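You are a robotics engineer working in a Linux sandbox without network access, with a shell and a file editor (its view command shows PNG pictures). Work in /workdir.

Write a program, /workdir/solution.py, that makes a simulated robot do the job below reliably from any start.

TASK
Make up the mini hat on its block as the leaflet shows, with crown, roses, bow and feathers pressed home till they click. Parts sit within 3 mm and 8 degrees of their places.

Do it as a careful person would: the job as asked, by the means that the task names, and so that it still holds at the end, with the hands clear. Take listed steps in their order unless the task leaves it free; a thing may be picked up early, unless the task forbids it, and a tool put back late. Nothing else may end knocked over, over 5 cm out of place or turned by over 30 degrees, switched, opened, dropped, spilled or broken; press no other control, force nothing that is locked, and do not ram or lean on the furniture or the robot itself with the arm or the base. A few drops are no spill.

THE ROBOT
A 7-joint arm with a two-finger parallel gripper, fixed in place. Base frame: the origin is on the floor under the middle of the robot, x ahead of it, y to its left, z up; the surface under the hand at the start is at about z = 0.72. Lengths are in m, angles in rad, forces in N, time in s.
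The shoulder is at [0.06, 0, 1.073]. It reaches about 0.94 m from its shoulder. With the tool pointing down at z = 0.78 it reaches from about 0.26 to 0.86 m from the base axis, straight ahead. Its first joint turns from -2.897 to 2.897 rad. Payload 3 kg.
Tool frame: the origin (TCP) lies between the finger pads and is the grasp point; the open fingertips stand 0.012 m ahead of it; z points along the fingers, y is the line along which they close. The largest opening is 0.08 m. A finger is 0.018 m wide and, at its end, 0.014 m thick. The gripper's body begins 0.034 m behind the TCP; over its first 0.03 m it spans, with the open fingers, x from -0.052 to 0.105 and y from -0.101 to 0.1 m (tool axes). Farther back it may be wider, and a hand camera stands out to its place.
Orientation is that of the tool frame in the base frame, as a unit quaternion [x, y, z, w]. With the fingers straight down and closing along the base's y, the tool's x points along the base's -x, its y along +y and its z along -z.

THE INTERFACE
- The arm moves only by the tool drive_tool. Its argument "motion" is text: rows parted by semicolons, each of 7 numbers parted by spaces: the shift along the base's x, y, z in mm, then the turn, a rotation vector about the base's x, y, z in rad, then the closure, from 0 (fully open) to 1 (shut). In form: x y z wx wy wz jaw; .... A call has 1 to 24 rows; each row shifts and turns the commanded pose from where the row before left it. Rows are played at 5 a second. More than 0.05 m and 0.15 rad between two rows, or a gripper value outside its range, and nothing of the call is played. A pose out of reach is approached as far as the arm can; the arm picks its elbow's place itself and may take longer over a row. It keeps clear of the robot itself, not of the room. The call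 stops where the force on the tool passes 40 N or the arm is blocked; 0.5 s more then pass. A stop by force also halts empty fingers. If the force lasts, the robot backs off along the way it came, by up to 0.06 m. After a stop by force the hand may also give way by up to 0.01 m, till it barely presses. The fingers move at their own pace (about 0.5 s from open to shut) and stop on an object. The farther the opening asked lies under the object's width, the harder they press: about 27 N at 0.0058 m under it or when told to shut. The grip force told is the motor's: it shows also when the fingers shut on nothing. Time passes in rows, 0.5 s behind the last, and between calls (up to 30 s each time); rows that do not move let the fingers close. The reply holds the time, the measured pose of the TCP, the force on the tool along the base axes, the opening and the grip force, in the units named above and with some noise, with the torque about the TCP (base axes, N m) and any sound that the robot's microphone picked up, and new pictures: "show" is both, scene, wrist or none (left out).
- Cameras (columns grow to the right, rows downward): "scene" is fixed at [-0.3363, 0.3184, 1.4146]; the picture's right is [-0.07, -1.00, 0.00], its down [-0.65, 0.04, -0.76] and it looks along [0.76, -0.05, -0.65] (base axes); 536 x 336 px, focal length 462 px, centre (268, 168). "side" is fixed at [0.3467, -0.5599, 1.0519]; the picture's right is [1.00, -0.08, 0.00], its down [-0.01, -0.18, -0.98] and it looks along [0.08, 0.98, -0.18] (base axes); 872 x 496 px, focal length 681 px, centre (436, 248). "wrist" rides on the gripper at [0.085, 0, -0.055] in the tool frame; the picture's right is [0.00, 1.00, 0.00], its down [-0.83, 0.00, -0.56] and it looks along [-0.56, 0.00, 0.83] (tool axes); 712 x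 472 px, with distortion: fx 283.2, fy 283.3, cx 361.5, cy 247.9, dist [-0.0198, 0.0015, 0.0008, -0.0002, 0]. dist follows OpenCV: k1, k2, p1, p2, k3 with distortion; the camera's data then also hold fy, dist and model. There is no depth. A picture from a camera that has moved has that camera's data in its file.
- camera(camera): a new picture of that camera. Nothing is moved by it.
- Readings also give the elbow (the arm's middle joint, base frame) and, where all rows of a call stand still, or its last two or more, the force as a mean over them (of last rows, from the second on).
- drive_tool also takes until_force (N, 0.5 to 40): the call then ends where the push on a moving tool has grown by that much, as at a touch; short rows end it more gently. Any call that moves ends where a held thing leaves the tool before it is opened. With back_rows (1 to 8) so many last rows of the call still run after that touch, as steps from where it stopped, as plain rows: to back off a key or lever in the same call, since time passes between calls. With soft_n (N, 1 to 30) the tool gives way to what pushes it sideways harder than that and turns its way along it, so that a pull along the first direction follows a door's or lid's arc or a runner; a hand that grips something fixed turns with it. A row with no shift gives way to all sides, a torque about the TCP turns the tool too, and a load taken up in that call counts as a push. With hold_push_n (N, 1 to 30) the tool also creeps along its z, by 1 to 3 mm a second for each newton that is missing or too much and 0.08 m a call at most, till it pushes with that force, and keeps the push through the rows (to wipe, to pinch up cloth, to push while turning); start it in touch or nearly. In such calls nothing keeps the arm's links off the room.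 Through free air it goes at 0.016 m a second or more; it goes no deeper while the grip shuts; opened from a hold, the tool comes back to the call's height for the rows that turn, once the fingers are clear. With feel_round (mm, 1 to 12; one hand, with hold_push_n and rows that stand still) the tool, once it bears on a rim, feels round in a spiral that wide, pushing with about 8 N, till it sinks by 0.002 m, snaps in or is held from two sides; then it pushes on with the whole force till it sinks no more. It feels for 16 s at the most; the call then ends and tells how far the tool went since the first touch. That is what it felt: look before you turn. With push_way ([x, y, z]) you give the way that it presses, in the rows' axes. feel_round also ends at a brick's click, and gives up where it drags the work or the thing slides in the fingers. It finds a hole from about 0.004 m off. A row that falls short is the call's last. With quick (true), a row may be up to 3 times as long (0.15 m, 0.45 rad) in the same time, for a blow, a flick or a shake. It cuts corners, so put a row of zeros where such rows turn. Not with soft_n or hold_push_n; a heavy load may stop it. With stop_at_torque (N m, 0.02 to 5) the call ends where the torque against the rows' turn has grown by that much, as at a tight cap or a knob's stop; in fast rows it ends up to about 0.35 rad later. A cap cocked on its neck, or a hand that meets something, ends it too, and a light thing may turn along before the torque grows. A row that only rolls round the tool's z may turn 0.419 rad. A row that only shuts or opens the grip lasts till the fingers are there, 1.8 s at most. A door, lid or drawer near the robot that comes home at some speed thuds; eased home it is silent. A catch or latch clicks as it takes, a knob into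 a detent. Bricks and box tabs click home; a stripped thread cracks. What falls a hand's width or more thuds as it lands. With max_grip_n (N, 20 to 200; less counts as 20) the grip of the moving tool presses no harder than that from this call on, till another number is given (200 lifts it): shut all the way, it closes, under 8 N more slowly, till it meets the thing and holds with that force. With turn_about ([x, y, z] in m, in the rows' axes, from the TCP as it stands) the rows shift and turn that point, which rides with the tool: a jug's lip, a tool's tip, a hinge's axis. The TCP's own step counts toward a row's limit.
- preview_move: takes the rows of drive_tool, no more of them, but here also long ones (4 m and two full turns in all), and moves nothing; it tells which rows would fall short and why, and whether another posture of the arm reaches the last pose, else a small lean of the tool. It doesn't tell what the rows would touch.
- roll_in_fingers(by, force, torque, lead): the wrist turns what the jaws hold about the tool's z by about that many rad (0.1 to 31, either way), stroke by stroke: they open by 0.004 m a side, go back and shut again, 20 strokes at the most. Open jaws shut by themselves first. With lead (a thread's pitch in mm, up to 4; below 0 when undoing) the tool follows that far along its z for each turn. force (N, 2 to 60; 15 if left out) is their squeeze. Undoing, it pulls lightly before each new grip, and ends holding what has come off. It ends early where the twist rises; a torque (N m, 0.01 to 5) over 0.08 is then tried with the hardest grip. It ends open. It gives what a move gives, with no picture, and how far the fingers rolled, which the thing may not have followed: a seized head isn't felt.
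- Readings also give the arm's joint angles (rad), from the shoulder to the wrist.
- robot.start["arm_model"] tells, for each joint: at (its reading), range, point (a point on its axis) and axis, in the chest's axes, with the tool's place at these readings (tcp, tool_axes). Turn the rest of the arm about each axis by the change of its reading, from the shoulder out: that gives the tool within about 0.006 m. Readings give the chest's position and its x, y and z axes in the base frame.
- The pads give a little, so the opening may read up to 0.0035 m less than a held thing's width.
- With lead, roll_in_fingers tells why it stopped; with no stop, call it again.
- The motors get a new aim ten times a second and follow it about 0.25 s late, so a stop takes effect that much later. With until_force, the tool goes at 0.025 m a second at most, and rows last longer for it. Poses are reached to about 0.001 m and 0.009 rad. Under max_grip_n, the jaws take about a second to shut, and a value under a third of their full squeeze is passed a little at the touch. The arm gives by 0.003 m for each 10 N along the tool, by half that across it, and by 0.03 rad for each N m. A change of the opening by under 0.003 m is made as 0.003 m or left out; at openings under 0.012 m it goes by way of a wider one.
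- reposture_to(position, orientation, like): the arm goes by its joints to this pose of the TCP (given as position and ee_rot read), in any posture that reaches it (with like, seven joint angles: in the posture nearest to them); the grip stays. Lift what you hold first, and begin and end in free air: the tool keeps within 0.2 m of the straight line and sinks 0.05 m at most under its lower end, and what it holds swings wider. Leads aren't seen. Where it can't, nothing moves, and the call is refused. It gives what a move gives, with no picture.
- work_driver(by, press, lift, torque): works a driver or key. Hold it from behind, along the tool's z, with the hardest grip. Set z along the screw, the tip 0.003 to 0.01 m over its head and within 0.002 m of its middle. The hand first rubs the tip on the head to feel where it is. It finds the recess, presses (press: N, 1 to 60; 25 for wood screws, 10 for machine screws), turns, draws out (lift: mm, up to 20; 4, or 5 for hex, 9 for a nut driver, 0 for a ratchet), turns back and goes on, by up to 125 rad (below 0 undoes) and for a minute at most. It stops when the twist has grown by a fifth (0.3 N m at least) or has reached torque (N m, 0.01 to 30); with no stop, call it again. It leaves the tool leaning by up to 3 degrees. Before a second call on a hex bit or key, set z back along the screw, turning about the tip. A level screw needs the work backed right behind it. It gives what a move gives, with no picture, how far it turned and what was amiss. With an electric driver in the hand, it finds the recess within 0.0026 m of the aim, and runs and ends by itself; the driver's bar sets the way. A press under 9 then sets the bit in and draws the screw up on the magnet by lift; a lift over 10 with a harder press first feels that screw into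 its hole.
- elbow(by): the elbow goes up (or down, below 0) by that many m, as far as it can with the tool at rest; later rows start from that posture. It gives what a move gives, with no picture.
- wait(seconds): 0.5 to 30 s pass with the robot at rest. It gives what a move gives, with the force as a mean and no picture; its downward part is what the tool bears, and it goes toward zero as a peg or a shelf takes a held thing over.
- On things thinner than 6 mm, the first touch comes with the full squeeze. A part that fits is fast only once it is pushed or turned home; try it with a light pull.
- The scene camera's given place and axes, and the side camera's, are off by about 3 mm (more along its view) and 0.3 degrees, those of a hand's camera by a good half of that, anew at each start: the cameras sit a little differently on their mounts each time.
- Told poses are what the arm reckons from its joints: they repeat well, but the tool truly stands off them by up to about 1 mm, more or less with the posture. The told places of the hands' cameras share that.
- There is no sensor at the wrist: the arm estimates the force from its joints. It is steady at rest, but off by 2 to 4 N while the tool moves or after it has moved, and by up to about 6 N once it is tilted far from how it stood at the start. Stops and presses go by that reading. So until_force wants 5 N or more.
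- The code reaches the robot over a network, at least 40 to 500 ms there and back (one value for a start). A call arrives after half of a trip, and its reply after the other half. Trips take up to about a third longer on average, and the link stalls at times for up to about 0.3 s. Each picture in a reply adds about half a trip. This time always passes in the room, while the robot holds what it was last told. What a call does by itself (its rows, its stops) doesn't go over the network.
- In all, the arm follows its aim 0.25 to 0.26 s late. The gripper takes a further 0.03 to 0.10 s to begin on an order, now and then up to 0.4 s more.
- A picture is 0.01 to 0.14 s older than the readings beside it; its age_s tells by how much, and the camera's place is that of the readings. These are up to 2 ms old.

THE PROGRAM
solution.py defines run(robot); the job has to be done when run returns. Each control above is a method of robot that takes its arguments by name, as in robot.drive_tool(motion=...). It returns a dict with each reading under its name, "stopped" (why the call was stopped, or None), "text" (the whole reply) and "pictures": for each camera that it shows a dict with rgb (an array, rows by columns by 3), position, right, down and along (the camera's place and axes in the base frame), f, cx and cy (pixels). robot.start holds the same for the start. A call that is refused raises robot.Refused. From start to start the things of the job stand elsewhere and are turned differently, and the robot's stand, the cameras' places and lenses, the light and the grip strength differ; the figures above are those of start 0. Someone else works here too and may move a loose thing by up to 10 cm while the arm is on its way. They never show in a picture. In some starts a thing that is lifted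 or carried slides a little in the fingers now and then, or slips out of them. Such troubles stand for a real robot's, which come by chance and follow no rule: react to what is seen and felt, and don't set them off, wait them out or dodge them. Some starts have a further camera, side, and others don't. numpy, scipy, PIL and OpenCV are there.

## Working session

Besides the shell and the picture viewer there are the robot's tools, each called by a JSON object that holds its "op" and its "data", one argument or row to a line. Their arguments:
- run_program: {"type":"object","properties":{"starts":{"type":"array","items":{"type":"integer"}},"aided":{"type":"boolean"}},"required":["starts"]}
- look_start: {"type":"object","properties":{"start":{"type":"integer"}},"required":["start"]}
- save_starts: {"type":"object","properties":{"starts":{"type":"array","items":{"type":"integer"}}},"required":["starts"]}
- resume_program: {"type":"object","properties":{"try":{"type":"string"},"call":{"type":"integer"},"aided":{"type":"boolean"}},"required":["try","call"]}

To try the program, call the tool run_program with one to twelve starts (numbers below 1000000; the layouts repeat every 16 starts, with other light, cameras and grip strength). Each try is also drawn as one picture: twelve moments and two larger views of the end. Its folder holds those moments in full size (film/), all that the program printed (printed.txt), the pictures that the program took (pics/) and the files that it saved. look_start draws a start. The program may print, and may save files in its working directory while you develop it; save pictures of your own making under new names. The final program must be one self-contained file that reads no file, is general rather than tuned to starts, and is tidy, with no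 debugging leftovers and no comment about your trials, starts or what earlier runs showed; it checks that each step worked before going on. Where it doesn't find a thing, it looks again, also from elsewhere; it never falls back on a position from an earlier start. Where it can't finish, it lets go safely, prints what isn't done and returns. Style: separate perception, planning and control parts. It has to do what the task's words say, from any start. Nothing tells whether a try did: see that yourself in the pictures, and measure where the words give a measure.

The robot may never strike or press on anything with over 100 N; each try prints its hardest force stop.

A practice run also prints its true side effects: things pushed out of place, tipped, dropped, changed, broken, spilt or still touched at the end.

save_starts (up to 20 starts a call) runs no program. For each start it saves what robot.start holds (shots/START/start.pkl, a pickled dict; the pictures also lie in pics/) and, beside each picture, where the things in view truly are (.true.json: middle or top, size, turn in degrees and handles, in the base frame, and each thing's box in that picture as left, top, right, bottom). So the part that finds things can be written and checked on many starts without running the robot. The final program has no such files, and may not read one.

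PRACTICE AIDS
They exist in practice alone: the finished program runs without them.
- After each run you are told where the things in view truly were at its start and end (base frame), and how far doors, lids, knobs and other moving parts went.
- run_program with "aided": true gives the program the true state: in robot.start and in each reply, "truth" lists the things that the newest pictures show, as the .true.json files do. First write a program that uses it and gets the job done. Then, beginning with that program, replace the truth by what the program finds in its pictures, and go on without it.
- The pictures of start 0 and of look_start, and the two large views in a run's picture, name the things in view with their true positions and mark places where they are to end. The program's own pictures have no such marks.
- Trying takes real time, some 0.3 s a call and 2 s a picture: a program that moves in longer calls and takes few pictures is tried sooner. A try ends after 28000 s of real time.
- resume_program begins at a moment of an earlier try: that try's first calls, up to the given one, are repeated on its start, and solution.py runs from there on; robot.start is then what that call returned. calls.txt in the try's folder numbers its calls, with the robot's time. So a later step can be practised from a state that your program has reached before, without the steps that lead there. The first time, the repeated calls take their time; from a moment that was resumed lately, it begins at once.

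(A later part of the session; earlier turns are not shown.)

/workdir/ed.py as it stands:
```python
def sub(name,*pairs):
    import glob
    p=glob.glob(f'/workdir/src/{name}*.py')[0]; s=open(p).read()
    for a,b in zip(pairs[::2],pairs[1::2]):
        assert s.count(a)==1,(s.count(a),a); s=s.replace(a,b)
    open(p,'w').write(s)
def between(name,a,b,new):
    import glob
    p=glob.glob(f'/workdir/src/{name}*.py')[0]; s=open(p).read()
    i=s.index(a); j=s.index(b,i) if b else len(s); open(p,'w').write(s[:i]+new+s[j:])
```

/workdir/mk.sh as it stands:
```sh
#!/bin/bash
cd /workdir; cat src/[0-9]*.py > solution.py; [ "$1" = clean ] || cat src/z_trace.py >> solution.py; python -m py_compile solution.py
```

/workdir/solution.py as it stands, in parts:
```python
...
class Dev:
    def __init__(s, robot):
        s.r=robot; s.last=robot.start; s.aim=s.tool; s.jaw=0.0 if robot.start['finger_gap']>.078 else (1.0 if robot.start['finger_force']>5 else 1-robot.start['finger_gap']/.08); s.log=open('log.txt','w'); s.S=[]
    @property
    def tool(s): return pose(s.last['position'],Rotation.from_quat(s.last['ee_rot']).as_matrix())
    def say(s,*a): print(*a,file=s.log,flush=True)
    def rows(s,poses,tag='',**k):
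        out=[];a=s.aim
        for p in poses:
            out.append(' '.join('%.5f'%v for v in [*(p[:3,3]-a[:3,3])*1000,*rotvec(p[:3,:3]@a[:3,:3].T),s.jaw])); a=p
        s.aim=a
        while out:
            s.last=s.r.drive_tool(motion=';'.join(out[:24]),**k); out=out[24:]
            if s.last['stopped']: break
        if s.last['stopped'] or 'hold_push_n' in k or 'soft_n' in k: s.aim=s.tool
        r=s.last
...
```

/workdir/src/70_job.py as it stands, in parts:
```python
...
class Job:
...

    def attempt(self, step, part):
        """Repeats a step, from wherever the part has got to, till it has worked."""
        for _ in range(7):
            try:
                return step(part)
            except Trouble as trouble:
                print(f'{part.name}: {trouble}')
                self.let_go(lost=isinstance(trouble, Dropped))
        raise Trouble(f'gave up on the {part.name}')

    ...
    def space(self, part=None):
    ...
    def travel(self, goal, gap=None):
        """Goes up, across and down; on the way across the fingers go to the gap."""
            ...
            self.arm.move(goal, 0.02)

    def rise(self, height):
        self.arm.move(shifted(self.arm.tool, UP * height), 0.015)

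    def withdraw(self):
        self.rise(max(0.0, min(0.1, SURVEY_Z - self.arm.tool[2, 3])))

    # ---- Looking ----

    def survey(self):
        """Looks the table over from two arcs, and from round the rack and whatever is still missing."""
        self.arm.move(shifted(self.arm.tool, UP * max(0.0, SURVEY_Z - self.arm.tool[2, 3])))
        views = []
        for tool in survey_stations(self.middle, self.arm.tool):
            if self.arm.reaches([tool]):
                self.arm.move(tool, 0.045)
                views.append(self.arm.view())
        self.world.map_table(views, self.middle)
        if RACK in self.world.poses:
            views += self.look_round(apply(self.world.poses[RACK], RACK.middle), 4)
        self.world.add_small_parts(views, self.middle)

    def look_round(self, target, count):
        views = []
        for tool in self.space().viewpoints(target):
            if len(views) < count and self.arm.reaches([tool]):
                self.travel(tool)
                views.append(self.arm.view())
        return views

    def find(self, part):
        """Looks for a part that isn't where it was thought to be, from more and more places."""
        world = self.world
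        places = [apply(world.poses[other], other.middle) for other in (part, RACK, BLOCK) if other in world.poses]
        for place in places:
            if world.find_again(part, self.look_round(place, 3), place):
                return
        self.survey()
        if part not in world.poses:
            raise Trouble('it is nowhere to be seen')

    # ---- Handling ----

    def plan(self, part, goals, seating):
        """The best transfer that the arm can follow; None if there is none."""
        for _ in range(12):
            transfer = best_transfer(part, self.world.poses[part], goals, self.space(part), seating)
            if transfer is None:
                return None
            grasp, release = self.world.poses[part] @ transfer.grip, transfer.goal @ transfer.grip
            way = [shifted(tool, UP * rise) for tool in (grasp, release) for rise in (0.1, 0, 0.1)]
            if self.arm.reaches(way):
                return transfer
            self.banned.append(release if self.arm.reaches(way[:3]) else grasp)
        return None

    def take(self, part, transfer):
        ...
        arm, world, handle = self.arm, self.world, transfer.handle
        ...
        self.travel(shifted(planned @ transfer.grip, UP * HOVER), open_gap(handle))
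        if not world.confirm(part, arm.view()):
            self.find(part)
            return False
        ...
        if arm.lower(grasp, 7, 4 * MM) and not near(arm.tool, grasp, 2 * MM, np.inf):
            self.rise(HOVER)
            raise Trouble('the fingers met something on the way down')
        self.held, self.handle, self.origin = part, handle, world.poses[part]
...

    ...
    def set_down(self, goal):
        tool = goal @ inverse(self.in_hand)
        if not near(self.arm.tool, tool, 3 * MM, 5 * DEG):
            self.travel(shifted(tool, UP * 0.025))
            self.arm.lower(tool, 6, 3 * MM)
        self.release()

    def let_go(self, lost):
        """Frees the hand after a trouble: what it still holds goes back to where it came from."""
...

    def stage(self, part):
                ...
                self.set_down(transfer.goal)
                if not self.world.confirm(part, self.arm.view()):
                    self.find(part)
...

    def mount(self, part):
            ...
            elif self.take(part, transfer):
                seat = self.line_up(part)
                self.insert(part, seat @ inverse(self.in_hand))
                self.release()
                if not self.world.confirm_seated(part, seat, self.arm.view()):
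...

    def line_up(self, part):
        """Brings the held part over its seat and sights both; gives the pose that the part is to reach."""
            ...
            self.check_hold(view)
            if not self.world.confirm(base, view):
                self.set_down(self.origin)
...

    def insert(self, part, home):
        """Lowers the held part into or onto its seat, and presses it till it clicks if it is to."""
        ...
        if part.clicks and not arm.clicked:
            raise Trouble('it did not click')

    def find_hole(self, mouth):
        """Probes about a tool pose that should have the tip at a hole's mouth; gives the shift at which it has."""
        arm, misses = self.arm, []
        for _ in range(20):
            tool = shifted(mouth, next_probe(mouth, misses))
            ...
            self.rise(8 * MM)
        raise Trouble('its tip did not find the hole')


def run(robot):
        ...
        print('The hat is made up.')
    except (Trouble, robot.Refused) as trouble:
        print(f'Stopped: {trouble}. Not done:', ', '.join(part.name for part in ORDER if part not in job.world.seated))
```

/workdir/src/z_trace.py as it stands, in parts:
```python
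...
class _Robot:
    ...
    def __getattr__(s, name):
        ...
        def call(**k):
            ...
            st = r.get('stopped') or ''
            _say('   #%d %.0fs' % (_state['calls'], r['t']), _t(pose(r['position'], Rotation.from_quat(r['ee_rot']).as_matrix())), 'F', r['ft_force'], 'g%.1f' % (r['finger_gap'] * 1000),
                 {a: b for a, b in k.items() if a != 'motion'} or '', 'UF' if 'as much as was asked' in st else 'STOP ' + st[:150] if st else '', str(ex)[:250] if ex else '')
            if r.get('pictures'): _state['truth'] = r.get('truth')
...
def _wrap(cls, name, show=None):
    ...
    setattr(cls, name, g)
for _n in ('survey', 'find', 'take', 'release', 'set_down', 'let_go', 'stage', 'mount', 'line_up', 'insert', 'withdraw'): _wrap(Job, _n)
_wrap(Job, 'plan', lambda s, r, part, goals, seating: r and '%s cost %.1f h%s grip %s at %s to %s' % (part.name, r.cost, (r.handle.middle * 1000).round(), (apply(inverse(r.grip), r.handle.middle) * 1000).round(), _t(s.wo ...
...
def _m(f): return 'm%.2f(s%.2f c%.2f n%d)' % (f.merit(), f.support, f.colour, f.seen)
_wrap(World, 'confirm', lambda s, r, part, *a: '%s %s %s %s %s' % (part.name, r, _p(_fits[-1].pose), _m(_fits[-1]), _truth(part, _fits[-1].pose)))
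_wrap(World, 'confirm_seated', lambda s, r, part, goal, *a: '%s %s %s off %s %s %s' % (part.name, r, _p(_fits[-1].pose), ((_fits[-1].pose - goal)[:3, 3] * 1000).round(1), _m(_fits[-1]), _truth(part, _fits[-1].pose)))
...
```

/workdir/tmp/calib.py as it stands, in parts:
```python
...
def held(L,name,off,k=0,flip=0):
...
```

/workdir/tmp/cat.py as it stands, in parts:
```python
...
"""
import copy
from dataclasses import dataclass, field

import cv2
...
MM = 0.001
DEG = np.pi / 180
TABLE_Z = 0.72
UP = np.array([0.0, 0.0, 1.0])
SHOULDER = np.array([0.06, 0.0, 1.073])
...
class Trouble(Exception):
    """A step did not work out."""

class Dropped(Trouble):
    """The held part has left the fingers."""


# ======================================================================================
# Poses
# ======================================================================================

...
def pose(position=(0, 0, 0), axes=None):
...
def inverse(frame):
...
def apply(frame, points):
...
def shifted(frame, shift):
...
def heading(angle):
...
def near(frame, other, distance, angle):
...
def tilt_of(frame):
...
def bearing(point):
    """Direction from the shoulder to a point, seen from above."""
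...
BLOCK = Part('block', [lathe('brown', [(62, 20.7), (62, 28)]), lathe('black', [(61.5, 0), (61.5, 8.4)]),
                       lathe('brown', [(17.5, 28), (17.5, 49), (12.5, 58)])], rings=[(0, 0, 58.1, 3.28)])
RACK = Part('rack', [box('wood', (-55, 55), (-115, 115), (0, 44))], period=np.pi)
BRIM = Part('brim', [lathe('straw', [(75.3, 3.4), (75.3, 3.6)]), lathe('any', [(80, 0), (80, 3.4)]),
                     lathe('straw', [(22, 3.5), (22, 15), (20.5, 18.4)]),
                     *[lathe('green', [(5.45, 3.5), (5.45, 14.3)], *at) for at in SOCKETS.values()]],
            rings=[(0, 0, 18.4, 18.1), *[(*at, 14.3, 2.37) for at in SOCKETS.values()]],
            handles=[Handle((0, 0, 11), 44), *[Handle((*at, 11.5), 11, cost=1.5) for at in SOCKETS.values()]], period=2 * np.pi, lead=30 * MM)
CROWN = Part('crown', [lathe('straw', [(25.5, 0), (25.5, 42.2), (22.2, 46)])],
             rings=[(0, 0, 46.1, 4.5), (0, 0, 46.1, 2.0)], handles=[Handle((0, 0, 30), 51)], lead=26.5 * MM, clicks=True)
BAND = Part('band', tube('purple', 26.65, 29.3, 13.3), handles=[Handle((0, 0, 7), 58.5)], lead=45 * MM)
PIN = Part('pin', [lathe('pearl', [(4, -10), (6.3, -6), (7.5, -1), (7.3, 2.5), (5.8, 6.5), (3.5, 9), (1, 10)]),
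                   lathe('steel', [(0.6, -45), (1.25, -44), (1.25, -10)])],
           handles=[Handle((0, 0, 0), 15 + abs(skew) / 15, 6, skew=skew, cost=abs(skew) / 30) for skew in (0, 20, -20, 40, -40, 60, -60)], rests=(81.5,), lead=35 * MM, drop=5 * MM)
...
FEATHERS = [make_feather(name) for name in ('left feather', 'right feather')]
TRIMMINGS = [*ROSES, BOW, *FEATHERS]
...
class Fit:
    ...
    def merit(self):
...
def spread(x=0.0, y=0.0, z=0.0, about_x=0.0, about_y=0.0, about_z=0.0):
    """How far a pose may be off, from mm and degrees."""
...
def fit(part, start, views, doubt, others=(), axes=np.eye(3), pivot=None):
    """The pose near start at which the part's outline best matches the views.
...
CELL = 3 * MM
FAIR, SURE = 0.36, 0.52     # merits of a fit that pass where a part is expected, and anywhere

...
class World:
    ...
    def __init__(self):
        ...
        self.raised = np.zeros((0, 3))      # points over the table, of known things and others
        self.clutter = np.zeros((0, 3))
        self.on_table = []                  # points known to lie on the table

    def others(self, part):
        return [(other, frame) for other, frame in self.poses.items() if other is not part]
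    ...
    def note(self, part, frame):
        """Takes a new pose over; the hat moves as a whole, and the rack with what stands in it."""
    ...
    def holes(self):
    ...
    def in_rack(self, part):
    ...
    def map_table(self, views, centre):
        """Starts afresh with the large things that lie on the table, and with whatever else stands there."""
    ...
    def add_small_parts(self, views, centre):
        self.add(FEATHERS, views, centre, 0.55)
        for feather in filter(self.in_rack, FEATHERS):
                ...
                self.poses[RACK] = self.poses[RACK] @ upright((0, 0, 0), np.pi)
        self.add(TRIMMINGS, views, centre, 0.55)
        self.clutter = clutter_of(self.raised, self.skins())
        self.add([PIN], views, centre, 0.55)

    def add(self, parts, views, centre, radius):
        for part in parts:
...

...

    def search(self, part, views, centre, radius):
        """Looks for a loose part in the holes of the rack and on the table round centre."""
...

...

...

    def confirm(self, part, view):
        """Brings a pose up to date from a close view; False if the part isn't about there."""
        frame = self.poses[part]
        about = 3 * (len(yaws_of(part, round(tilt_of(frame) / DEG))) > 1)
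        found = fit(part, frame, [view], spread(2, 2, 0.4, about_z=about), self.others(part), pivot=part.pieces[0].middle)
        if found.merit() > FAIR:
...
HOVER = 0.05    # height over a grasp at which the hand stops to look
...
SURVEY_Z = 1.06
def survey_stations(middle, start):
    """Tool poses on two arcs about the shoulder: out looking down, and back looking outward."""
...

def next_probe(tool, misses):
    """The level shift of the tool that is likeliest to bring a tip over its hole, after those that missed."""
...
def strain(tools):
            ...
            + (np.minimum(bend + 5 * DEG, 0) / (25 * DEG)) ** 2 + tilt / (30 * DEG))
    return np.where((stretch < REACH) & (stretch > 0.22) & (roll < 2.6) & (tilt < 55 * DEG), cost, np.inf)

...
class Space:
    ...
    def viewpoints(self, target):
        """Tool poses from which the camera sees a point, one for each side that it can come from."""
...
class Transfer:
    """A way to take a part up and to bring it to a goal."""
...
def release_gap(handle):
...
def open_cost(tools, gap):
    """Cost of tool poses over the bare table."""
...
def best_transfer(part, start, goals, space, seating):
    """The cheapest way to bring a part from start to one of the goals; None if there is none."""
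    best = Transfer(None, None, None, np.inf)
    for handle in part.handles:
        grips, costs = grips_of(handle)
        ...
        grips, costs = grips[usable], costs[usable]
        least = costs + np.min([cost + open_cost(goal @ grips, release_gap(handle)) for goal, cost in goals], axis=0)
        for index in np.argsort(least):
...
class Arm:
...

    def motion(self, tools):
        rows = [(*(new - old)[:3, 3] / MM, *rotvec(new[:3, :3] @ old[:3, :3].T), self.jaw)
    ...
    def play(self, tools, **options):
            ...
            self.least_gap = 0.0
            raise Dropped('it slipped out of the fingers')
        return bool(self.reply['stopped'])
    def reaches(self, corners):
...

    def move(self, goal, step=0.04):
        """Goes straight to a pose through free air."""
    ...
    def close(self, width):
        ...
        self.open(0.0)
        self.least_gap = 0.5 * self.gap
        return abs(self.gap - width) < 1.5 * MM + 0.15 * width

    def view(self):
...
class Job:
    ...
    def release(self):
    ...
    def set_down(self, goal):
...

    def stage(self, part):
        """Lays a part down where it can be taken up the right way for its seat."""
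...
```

View /workdir/tmp/a.png

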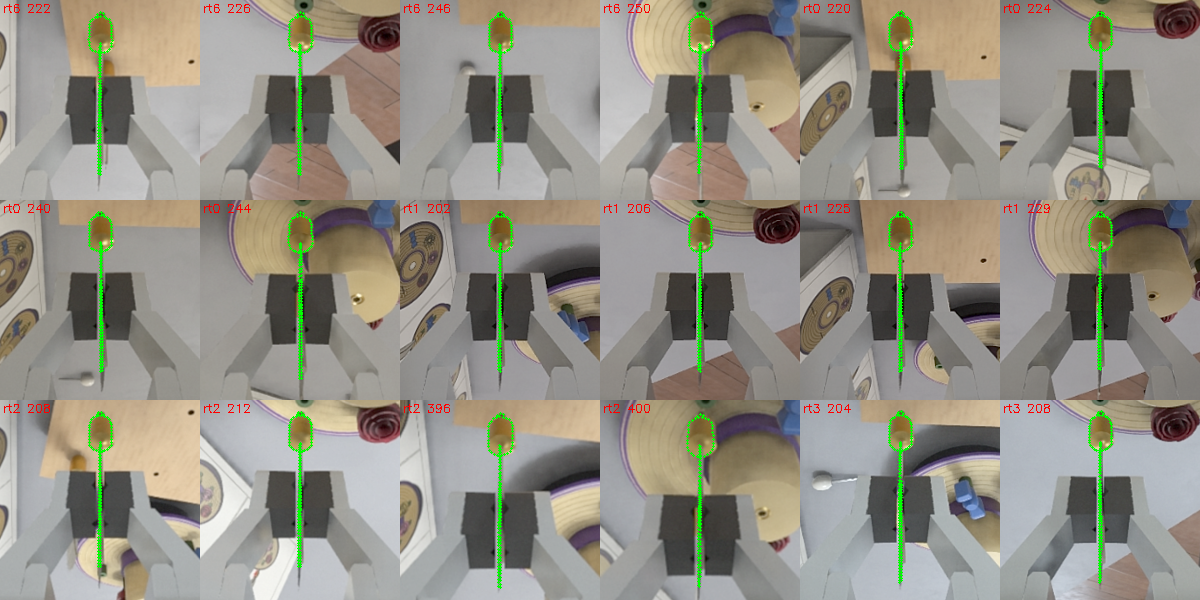

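```bash
cd /workdir && cat > tmp/e1.py <<'E'
import sys; sys.path.insert(0,'.')
from ed import *
sub('00','''class Dropped(Trouble):
    """The held part has left the fingers."""
''','''class Dropped(Trouble):
    """The held part has left the fingers."""


class Hopeless(Exception):
    """Trying again would not help."""
''')
sub('40','''FAIR, SURE = 0.36, 0.52     # merits of a fit that pass where a part is expected, and anywhere''',
'''HUNCH, FAIR, SURE = 0.2, 0.36, 0.52     # merits of a fit: worth a look, enough where a part is expected, enough anywhere''',
'''        self.on_table = []                  # points known to lie on the table
''','''        self.on_table = []                  # points known to lie on the table
        self.hunches = {}                   # places of doubtful finds
''',
'''        self.clutter = np.zeros((0, 3))
        self.add((RACK, BLOCK, BRIM, CROWN, BAND), views, centre, 0.55)''','''        self.clutter, self.hunches = np.zeros((0, 3)), {}
        self.add((RACK, BLOCK, BRIM, CROWN, BAND), views, centre)''',
'self.add(FEATHERS, views, centre, 0.55)','self.add(FEATHERS, views, centre)',
'self.add(TRIMMINGS, views, centre, 0.55)','self.add(TRIMMINGS, views, centre)',
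'self.add([PIN], views, centre, 0.55)','self.add([PIN], views, centre)')
between('40','    def add(self, parts','    def search(self','''    def add(self, parts, views, centre):
        for part in parts:
            if part not in self.poses:
                found = self.search(part, views, centre, 0.55)
                if found.merit() > FAIR:
                    self.poses[part] = found.pose
                if HUNCH < found.merit() < SURE and not self.in_rack(part):
                    self.hunches[part] = apply(found.pose, part.middle)

    def find_again(self, part, views, centre):
        if part in TRIMMINGS and RACK in self.poses and np.linalg.norm(self.poses[RACK][:3, 3] - centre) < 0.15:
            _ = self.confirm(RACK, views) or self.find_again(RACK, views, centre)
        found = self.search(part, views, centre, 0.2)
        expected = np.vstack([self.holes(), self.poses.get(part, np.eye(4))[:3, 3]])
        if found.merit() < (FAIR if np.linalg.norm(expected - found.pose[:3, 3], axis=1).min() < 0.015 else SURE):
            return False
        self.note(part, found.pose)
        return True

''')
sub('40','''    def confirm(self, part, view):
        """Brings a pose up to date from a close view; False if the part isn't about there."""''','''    def confirm(self, part, views):
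        """Brings a pose up to date from close views; False if the part isn't about there."""''',
'found = fit(part, frame, [view], spread(2, 2, 0.4, about_z=about), self.others(part), pivot=part.pieces[0].middle)',
'found = fit(part, frame, views, spread(2, 2, 0.4, about_z=about), self.others(part), pivot=part.pieces[0].middle)')
sub('50','(stretch > 0.22)','(stretch > 0.25)',
'''        least = costs + np.min([cost + open_cost(goal @ grips, release_gap(handle)) for goal, cost in goals], axis=0)''',
'''        least = costs + np.min([cost + open_cost(goal @ grips, release_gap(handle)) for goal, cost in goals] or np.inf, axis=0)''' if False else '''        least = costs + np.min([cost + open_cost(goal @ grips, release_gap(handle)) for goal, cost in goals], axis=0)''',
'''    best = Transfer(None, None, None, np.inf)
    for handle in part.handles:''','''    best = Transfer(None, None, None, np.inf)
    for handle in part.handles if goals else ():''',
'''def next_probe(''','''def search_places(middle):
    """Places all over the work area, the nearest to its middle first."""
    places = [SHOULDER * (1, 1, 0) + heading(bearing(middle) + angle * DEG) * radius + UP * TABLE_Z
              for radius, step in ((0.36, 30), (0.56, 22), (0.76, 15)) for angle in np.arange(-45, 46, step)]
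    return sorted(places, key=lambda place: np.linalg.norm(place - middle))


def next_probe(''')
sub('60','''    def move(self, goal''','''    def elbow_drift(self):
        """How far the elbow has swung off the line from shoulder to hand, as it does when the hand turns a lot."""
        return self.reply['joint angles'][2]

    def straighten(self):
        """Swings the elbow back in small steps, with the hand at rest."""
        for _ in range(5):
            back = np.clip(self.elbow_drift(), -0.5, 0.5)
            if abs(back) > 0.15:
                like = np.array(self.reply['joint angles']) + (back, 0, -back, 0, 0, 0, 0)
                with suppress(self.robot.Refused):
                    self.reply = self.robot.reposture_to(position=list(self.reply['position']),
                                                         orientation=list(self.reply['ee_rot']), like=like.tolist())

    def move(self, goal''')
sub('00','import copy\n','import copy\nfrom contextlib import suppress\n')
sub('70','''                self.let_go(lost=isinstance(trouble, Dropped))
        raise Trouble(f'gave up on the {part.name}')''','''                with suppress(Trouble):
                    self.let_go(lost=isinstance(trouble, Dropped))
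        raise Hopeless(f'gave up on the {part.name}')''',
'''    # ---- Looking ----
''','''    def straighten(self):
        if abs(self.arm.elbow_drift()) > 0.3:
            self.withdraw()
            self.arm.straighten()

    # ---- Looking ----
''')
between('70','    def survey(self):','    # ---- Handling','''    def survey(self):
        """Looks the table over from two arcs, and closely at the rack and at doubtful finds."""
        arm, world, views = self.arm, self.world, []
        arm.move(shifted(arm.tool, UP * max(0.0, SURVEY_Z - arm.tool[2, 3])))
        for tool in survey_stations(self.middle, arm.tool):
            self.straighten()
            if arm.reaches([tool]):
                arm.move(tool, 0.045)
                views.append(arm.view())
        world.map_table(views, self.middle)
        if RACK in world.poses:
            close_views = self.look_round(apply(world.poses[RACK], RACK.middle), 4)
            world.confirm(RACK, close_views)
            views += close_views
        world.add_small_parts(views, self.middle)
        for part, place in world.hunches.items():
            if not self.look_for(part, [place], 2):
                world.poses.pop(part, None)

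    def look_round(self, target, count):
        views = []
        self.straighten()
        for tool in self.space().viewpoints(target):
            if len(views) < count and self.arm.reaches([tool]):
                with suppress(Trouble):
                    self.travel(tool)
                    views.append(self.arm.view())
        return views

    def look_for(self, part, places, count):
        sights = ((self.look_round(place, count), place) for place in places)
        return any(views and self.world.find_again(part, views, place) for views, place in sights)

    def find(self, part):
        """Looks for a part that isn't where it was thought to be, from more and more places."""
        poses = self.world.poses
        if self.look_for(part, [apply(poses[thing], thing.middle) for thing in (part, RACK, BLOCK) if thing in poses], 3):
            return
        self.survey()
        if part not in self.world.poses and not self.look_for(part, search_places(self.middle), 2):
            raise Hopeless(f'the {part.name} is nowhere to be seen')

''')
sub('70','''        """The best transfer that the arm can follow; None if there is none."""
''','''        """The best transfer that the arm can follow; None if there is none."""
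        self.straighten()
''',
'if not world.confirm(part, arm.view()):','if not world.confirm(part, [arm.view()]):',
'''            self.rise(HOVER)
            raise Trouble('the fingers met''','''            self.banned.append(grasp)
            self.rise(HOVER)
            raise Trouble('the fingers met''',
'if not self.world.confirm(part, self.arm.view()):','if not self.world.confirm(part, [self.arm.view()]):',
'if not self.world.confirm(base, view):','if not self.world.confirm(base, [view]):',
'''            if transfer is None:
                raise Trouble('the hand has no way to take it')''','''            if transfer is None:
                self.banned.clear()
                self.find(part)
                raise Trouble('the hand has no way to take it')''',
'''        if not near(self.arm.tool, tool, 3 * MM, 5 * DEG):
            self.travel(shifted(tool, UP * 0.025))
''','''        if not near(self.arm.tool, tool, 3 * MM, 5 * DEG):
            self.travel(shifted(tool, UP * 0.025))
            if self.held in TRIMMINGS and tilt_of(goal) < 20 * DEG:
                tool = shifted(tool, self.find_hole(shifted(tool, UP * self.held.lead)))
''',
'''                seat = self.line_up(part)
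                self.insert(part, seat @ inverse(self.in_hand))
''','''                seat = self.put_on(part)
''',
'''    def line_up(self, part):''','''    def put_on(self, part):
        """Brings the held part home, with a fresh look after each miss; gives the pose that it has reached."""
        for _ in range(3):
            seat = self.line_up(part)
            try:
                self.insert(part, seat @ inverse(self.in_hand))
                return seat
            except Missed as miss:
                print(f'{part.name}: {miss}')
                self.rise(max(0.0, (seat - self.arm.tool @ self.in_hand)[2, 3] + part.lead + 0.016))
        raise Trouble('it does not go home')

    def line_up(self, part):''',
"raise Trouble('it did not click')","raise Missed('it did not click')",
"raise Trouble('its tip did not find the hole')","raise Missed('its tip did not find the hole')",
"for _ in range(20):","for _ in range(12):",
'''    except (Trouble, robot.Refused) as trouble:
''','''    except (Trouble, Hopeless, robot.Refused) as trouble:
        job.stand_down()
''',
'''    def attempt(self''','''    def stand_down(self):
        """Leaves things safe when the job can't be finished."""
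        for step in (self.let_go, self.release, self.withdraw):
            if self.held or step == self.withdraw:
                with suppress(Trouble, Hopeless, self.arm.robot.Refused):
                    step()

    def attempt(self''',
'def let_go(self, lost):','def let_go(self, lost=False):')
sub('00','''class Hopeless(''','''class Missed(Trouble):
    """The held part has not gone into its place."""


class Hopeless(''')
sub('z_','''_wrap(World, 'confirm', lambda''','''_wrap(Job, 'find_hole', lambda s, r, *a: str((r * 1000).round(1)))
_wrap(World, 'confirm', lambda''',
"'g%.1f' % (r['finger_gap'] * 1000),","'g%.1f' % (r['finger_gap'] * 1000), 'q%.2f' % r['joint angles'][2], name if name != 'drive_tool' else '',",
"{a: b for a, b in k.items() if a != 'motion'} or ''","{a: b for a, b in k.items() if a not in ('motion', 'position', 'orientation', 'like')} or ''")
E
python tmp/e1.py && ./mk.sh && sed -n 1,60p src/70_job.py
```

```text
# ======================================================================================
# The job
# ======================================================================================

ORDER = [BRIM, CROWN, BAND, *ROSES, BOW, *FEATHERS, PIN]


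class Job:
    def __init__(self, robot):
        self.arm, self.world = Arm(robot), World()
        scene = robot.start['pictures']['scene']
        self.middle = scene['position'] + scene['along'] * (TABLE_Z - scene['position'][2]) / scene['along'][2]
        self.held = None        # the part in the fingers
        self.handle = None
        self.in_hand = None     # its pose in the tool frame
        self.origin = None      # where it was taken from
        self.banned = []        # tool poses that didn't work

    def work(self):
        self.survey()
        if pin_gets_shut_in(self.world):
            self.attempt(self.stage, PIN)
        for part in ORDER:
            self.attempt(self.mount, part)
        self.withdraw()

    def stand_down(self):
        """Leaves things safe when the job can't be finished."""
        for step in (self.let_go, self.release, self.withdraw):
            if self.held or step == self.withdraw:
                with suppress(Trouble, Hopeless, self.arm.robot.Refused):
                    step()

    def attempt(self, step, part):
        """Repeats a step, from wherever the part has got to, till it has worked."""
        for _ in range(7):
            try:
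                return step(part)
            except Trouble as trouble:
                print(f'{part.name}: {trouble}')
                with suppress(Trouble):
                    self.let_go(lost=isinstance(trouble, Dropped))
        raise Hopeless(f'gave up on the {part.name}')

    # ---- Moving about ----

    def space(self, part=None):
        return Space(self.world, part or self.held, self.banned)

    def travel(self, goal, gap=None):
        """Goes up, across and down; on the way across the fingers go to the gap."""
        boxes = [hand_boxes(self.arm.gap), hand_boxes(gap or self.arm.gap)]
        if self.held:
            boxes += [bounds(apply(self.in_hand, piece.corners)) for piece in self.held.pieces]
        up, over = self.space().route(self.arm.tool, goal, np.vstack(boxes))
        if not near(self.arm.tool, up, 2 * MM, np.inf):
            self.arm.move(up, 0.03)
        if gap:
```

```bash
cd /workdir && cat > tmp/e2.py <<'E'
import sys; sys.path.insert(0,'.')
from ed import *
sub('00','''class Dropped(Trouble):
    """The held part has left the fingers."""


''','')
sub('60',"raise Dropped(","raise Trouble(",
'''        self.least_gap = 0.5 * self.gap
        return abs(self.gap - width) < 1.5 * MM + 0.15 * width''','''        if abs(self.gap - width) < 1.5 * MM + 0.15 * width:
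            self.least_gap = 0.5 * self.gap
        return self.holds''',
'''    def motion(self''','''    @property
    def holds(self):
        return self.least_gap > 0

    def motion(self''')
between('70','    def stand_down','    # ---- Moving','''    def attempt(self, step, part):
        """Repeats a step, from wherever the part has got to, till it has worked."""
        for _ in range(7):
            try:
                self.free_hand()
                return step(part)
            except Trouble as trouble:
                print(f'{part.name}: {trouble}')
        raise Hopeless(f'gave up on the {part.name}')

    def stand_down(self):
        """Leaves things safe when the job can't be finished."""
        with suppress(Trouble, self.arm.robot.Refused):
            if self.arm.holds:
                self.set_down(self.origin)
        with suppress(Trouble, self.arm.robot.Refused):
            if self.held:
                self.release()
            self.withdraw()

''')
between('70','    def let_go','    def stage','''    def free_hand(self):
        """After a trouble: what the hand still holds goes back to where it came from, what it lost is looked for."""
        part = self.held
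        if self.arm.holds:
            self.set_down(self.origin)
        elif part:
            self.release()
            self.find(part)

''')
sub('z_',"'let_go', ","")
E
python tmp/e2.py && ./mk.sh && python -m pyflakes solution.py 2>/dev/null | head
```

```text
(no output)
```

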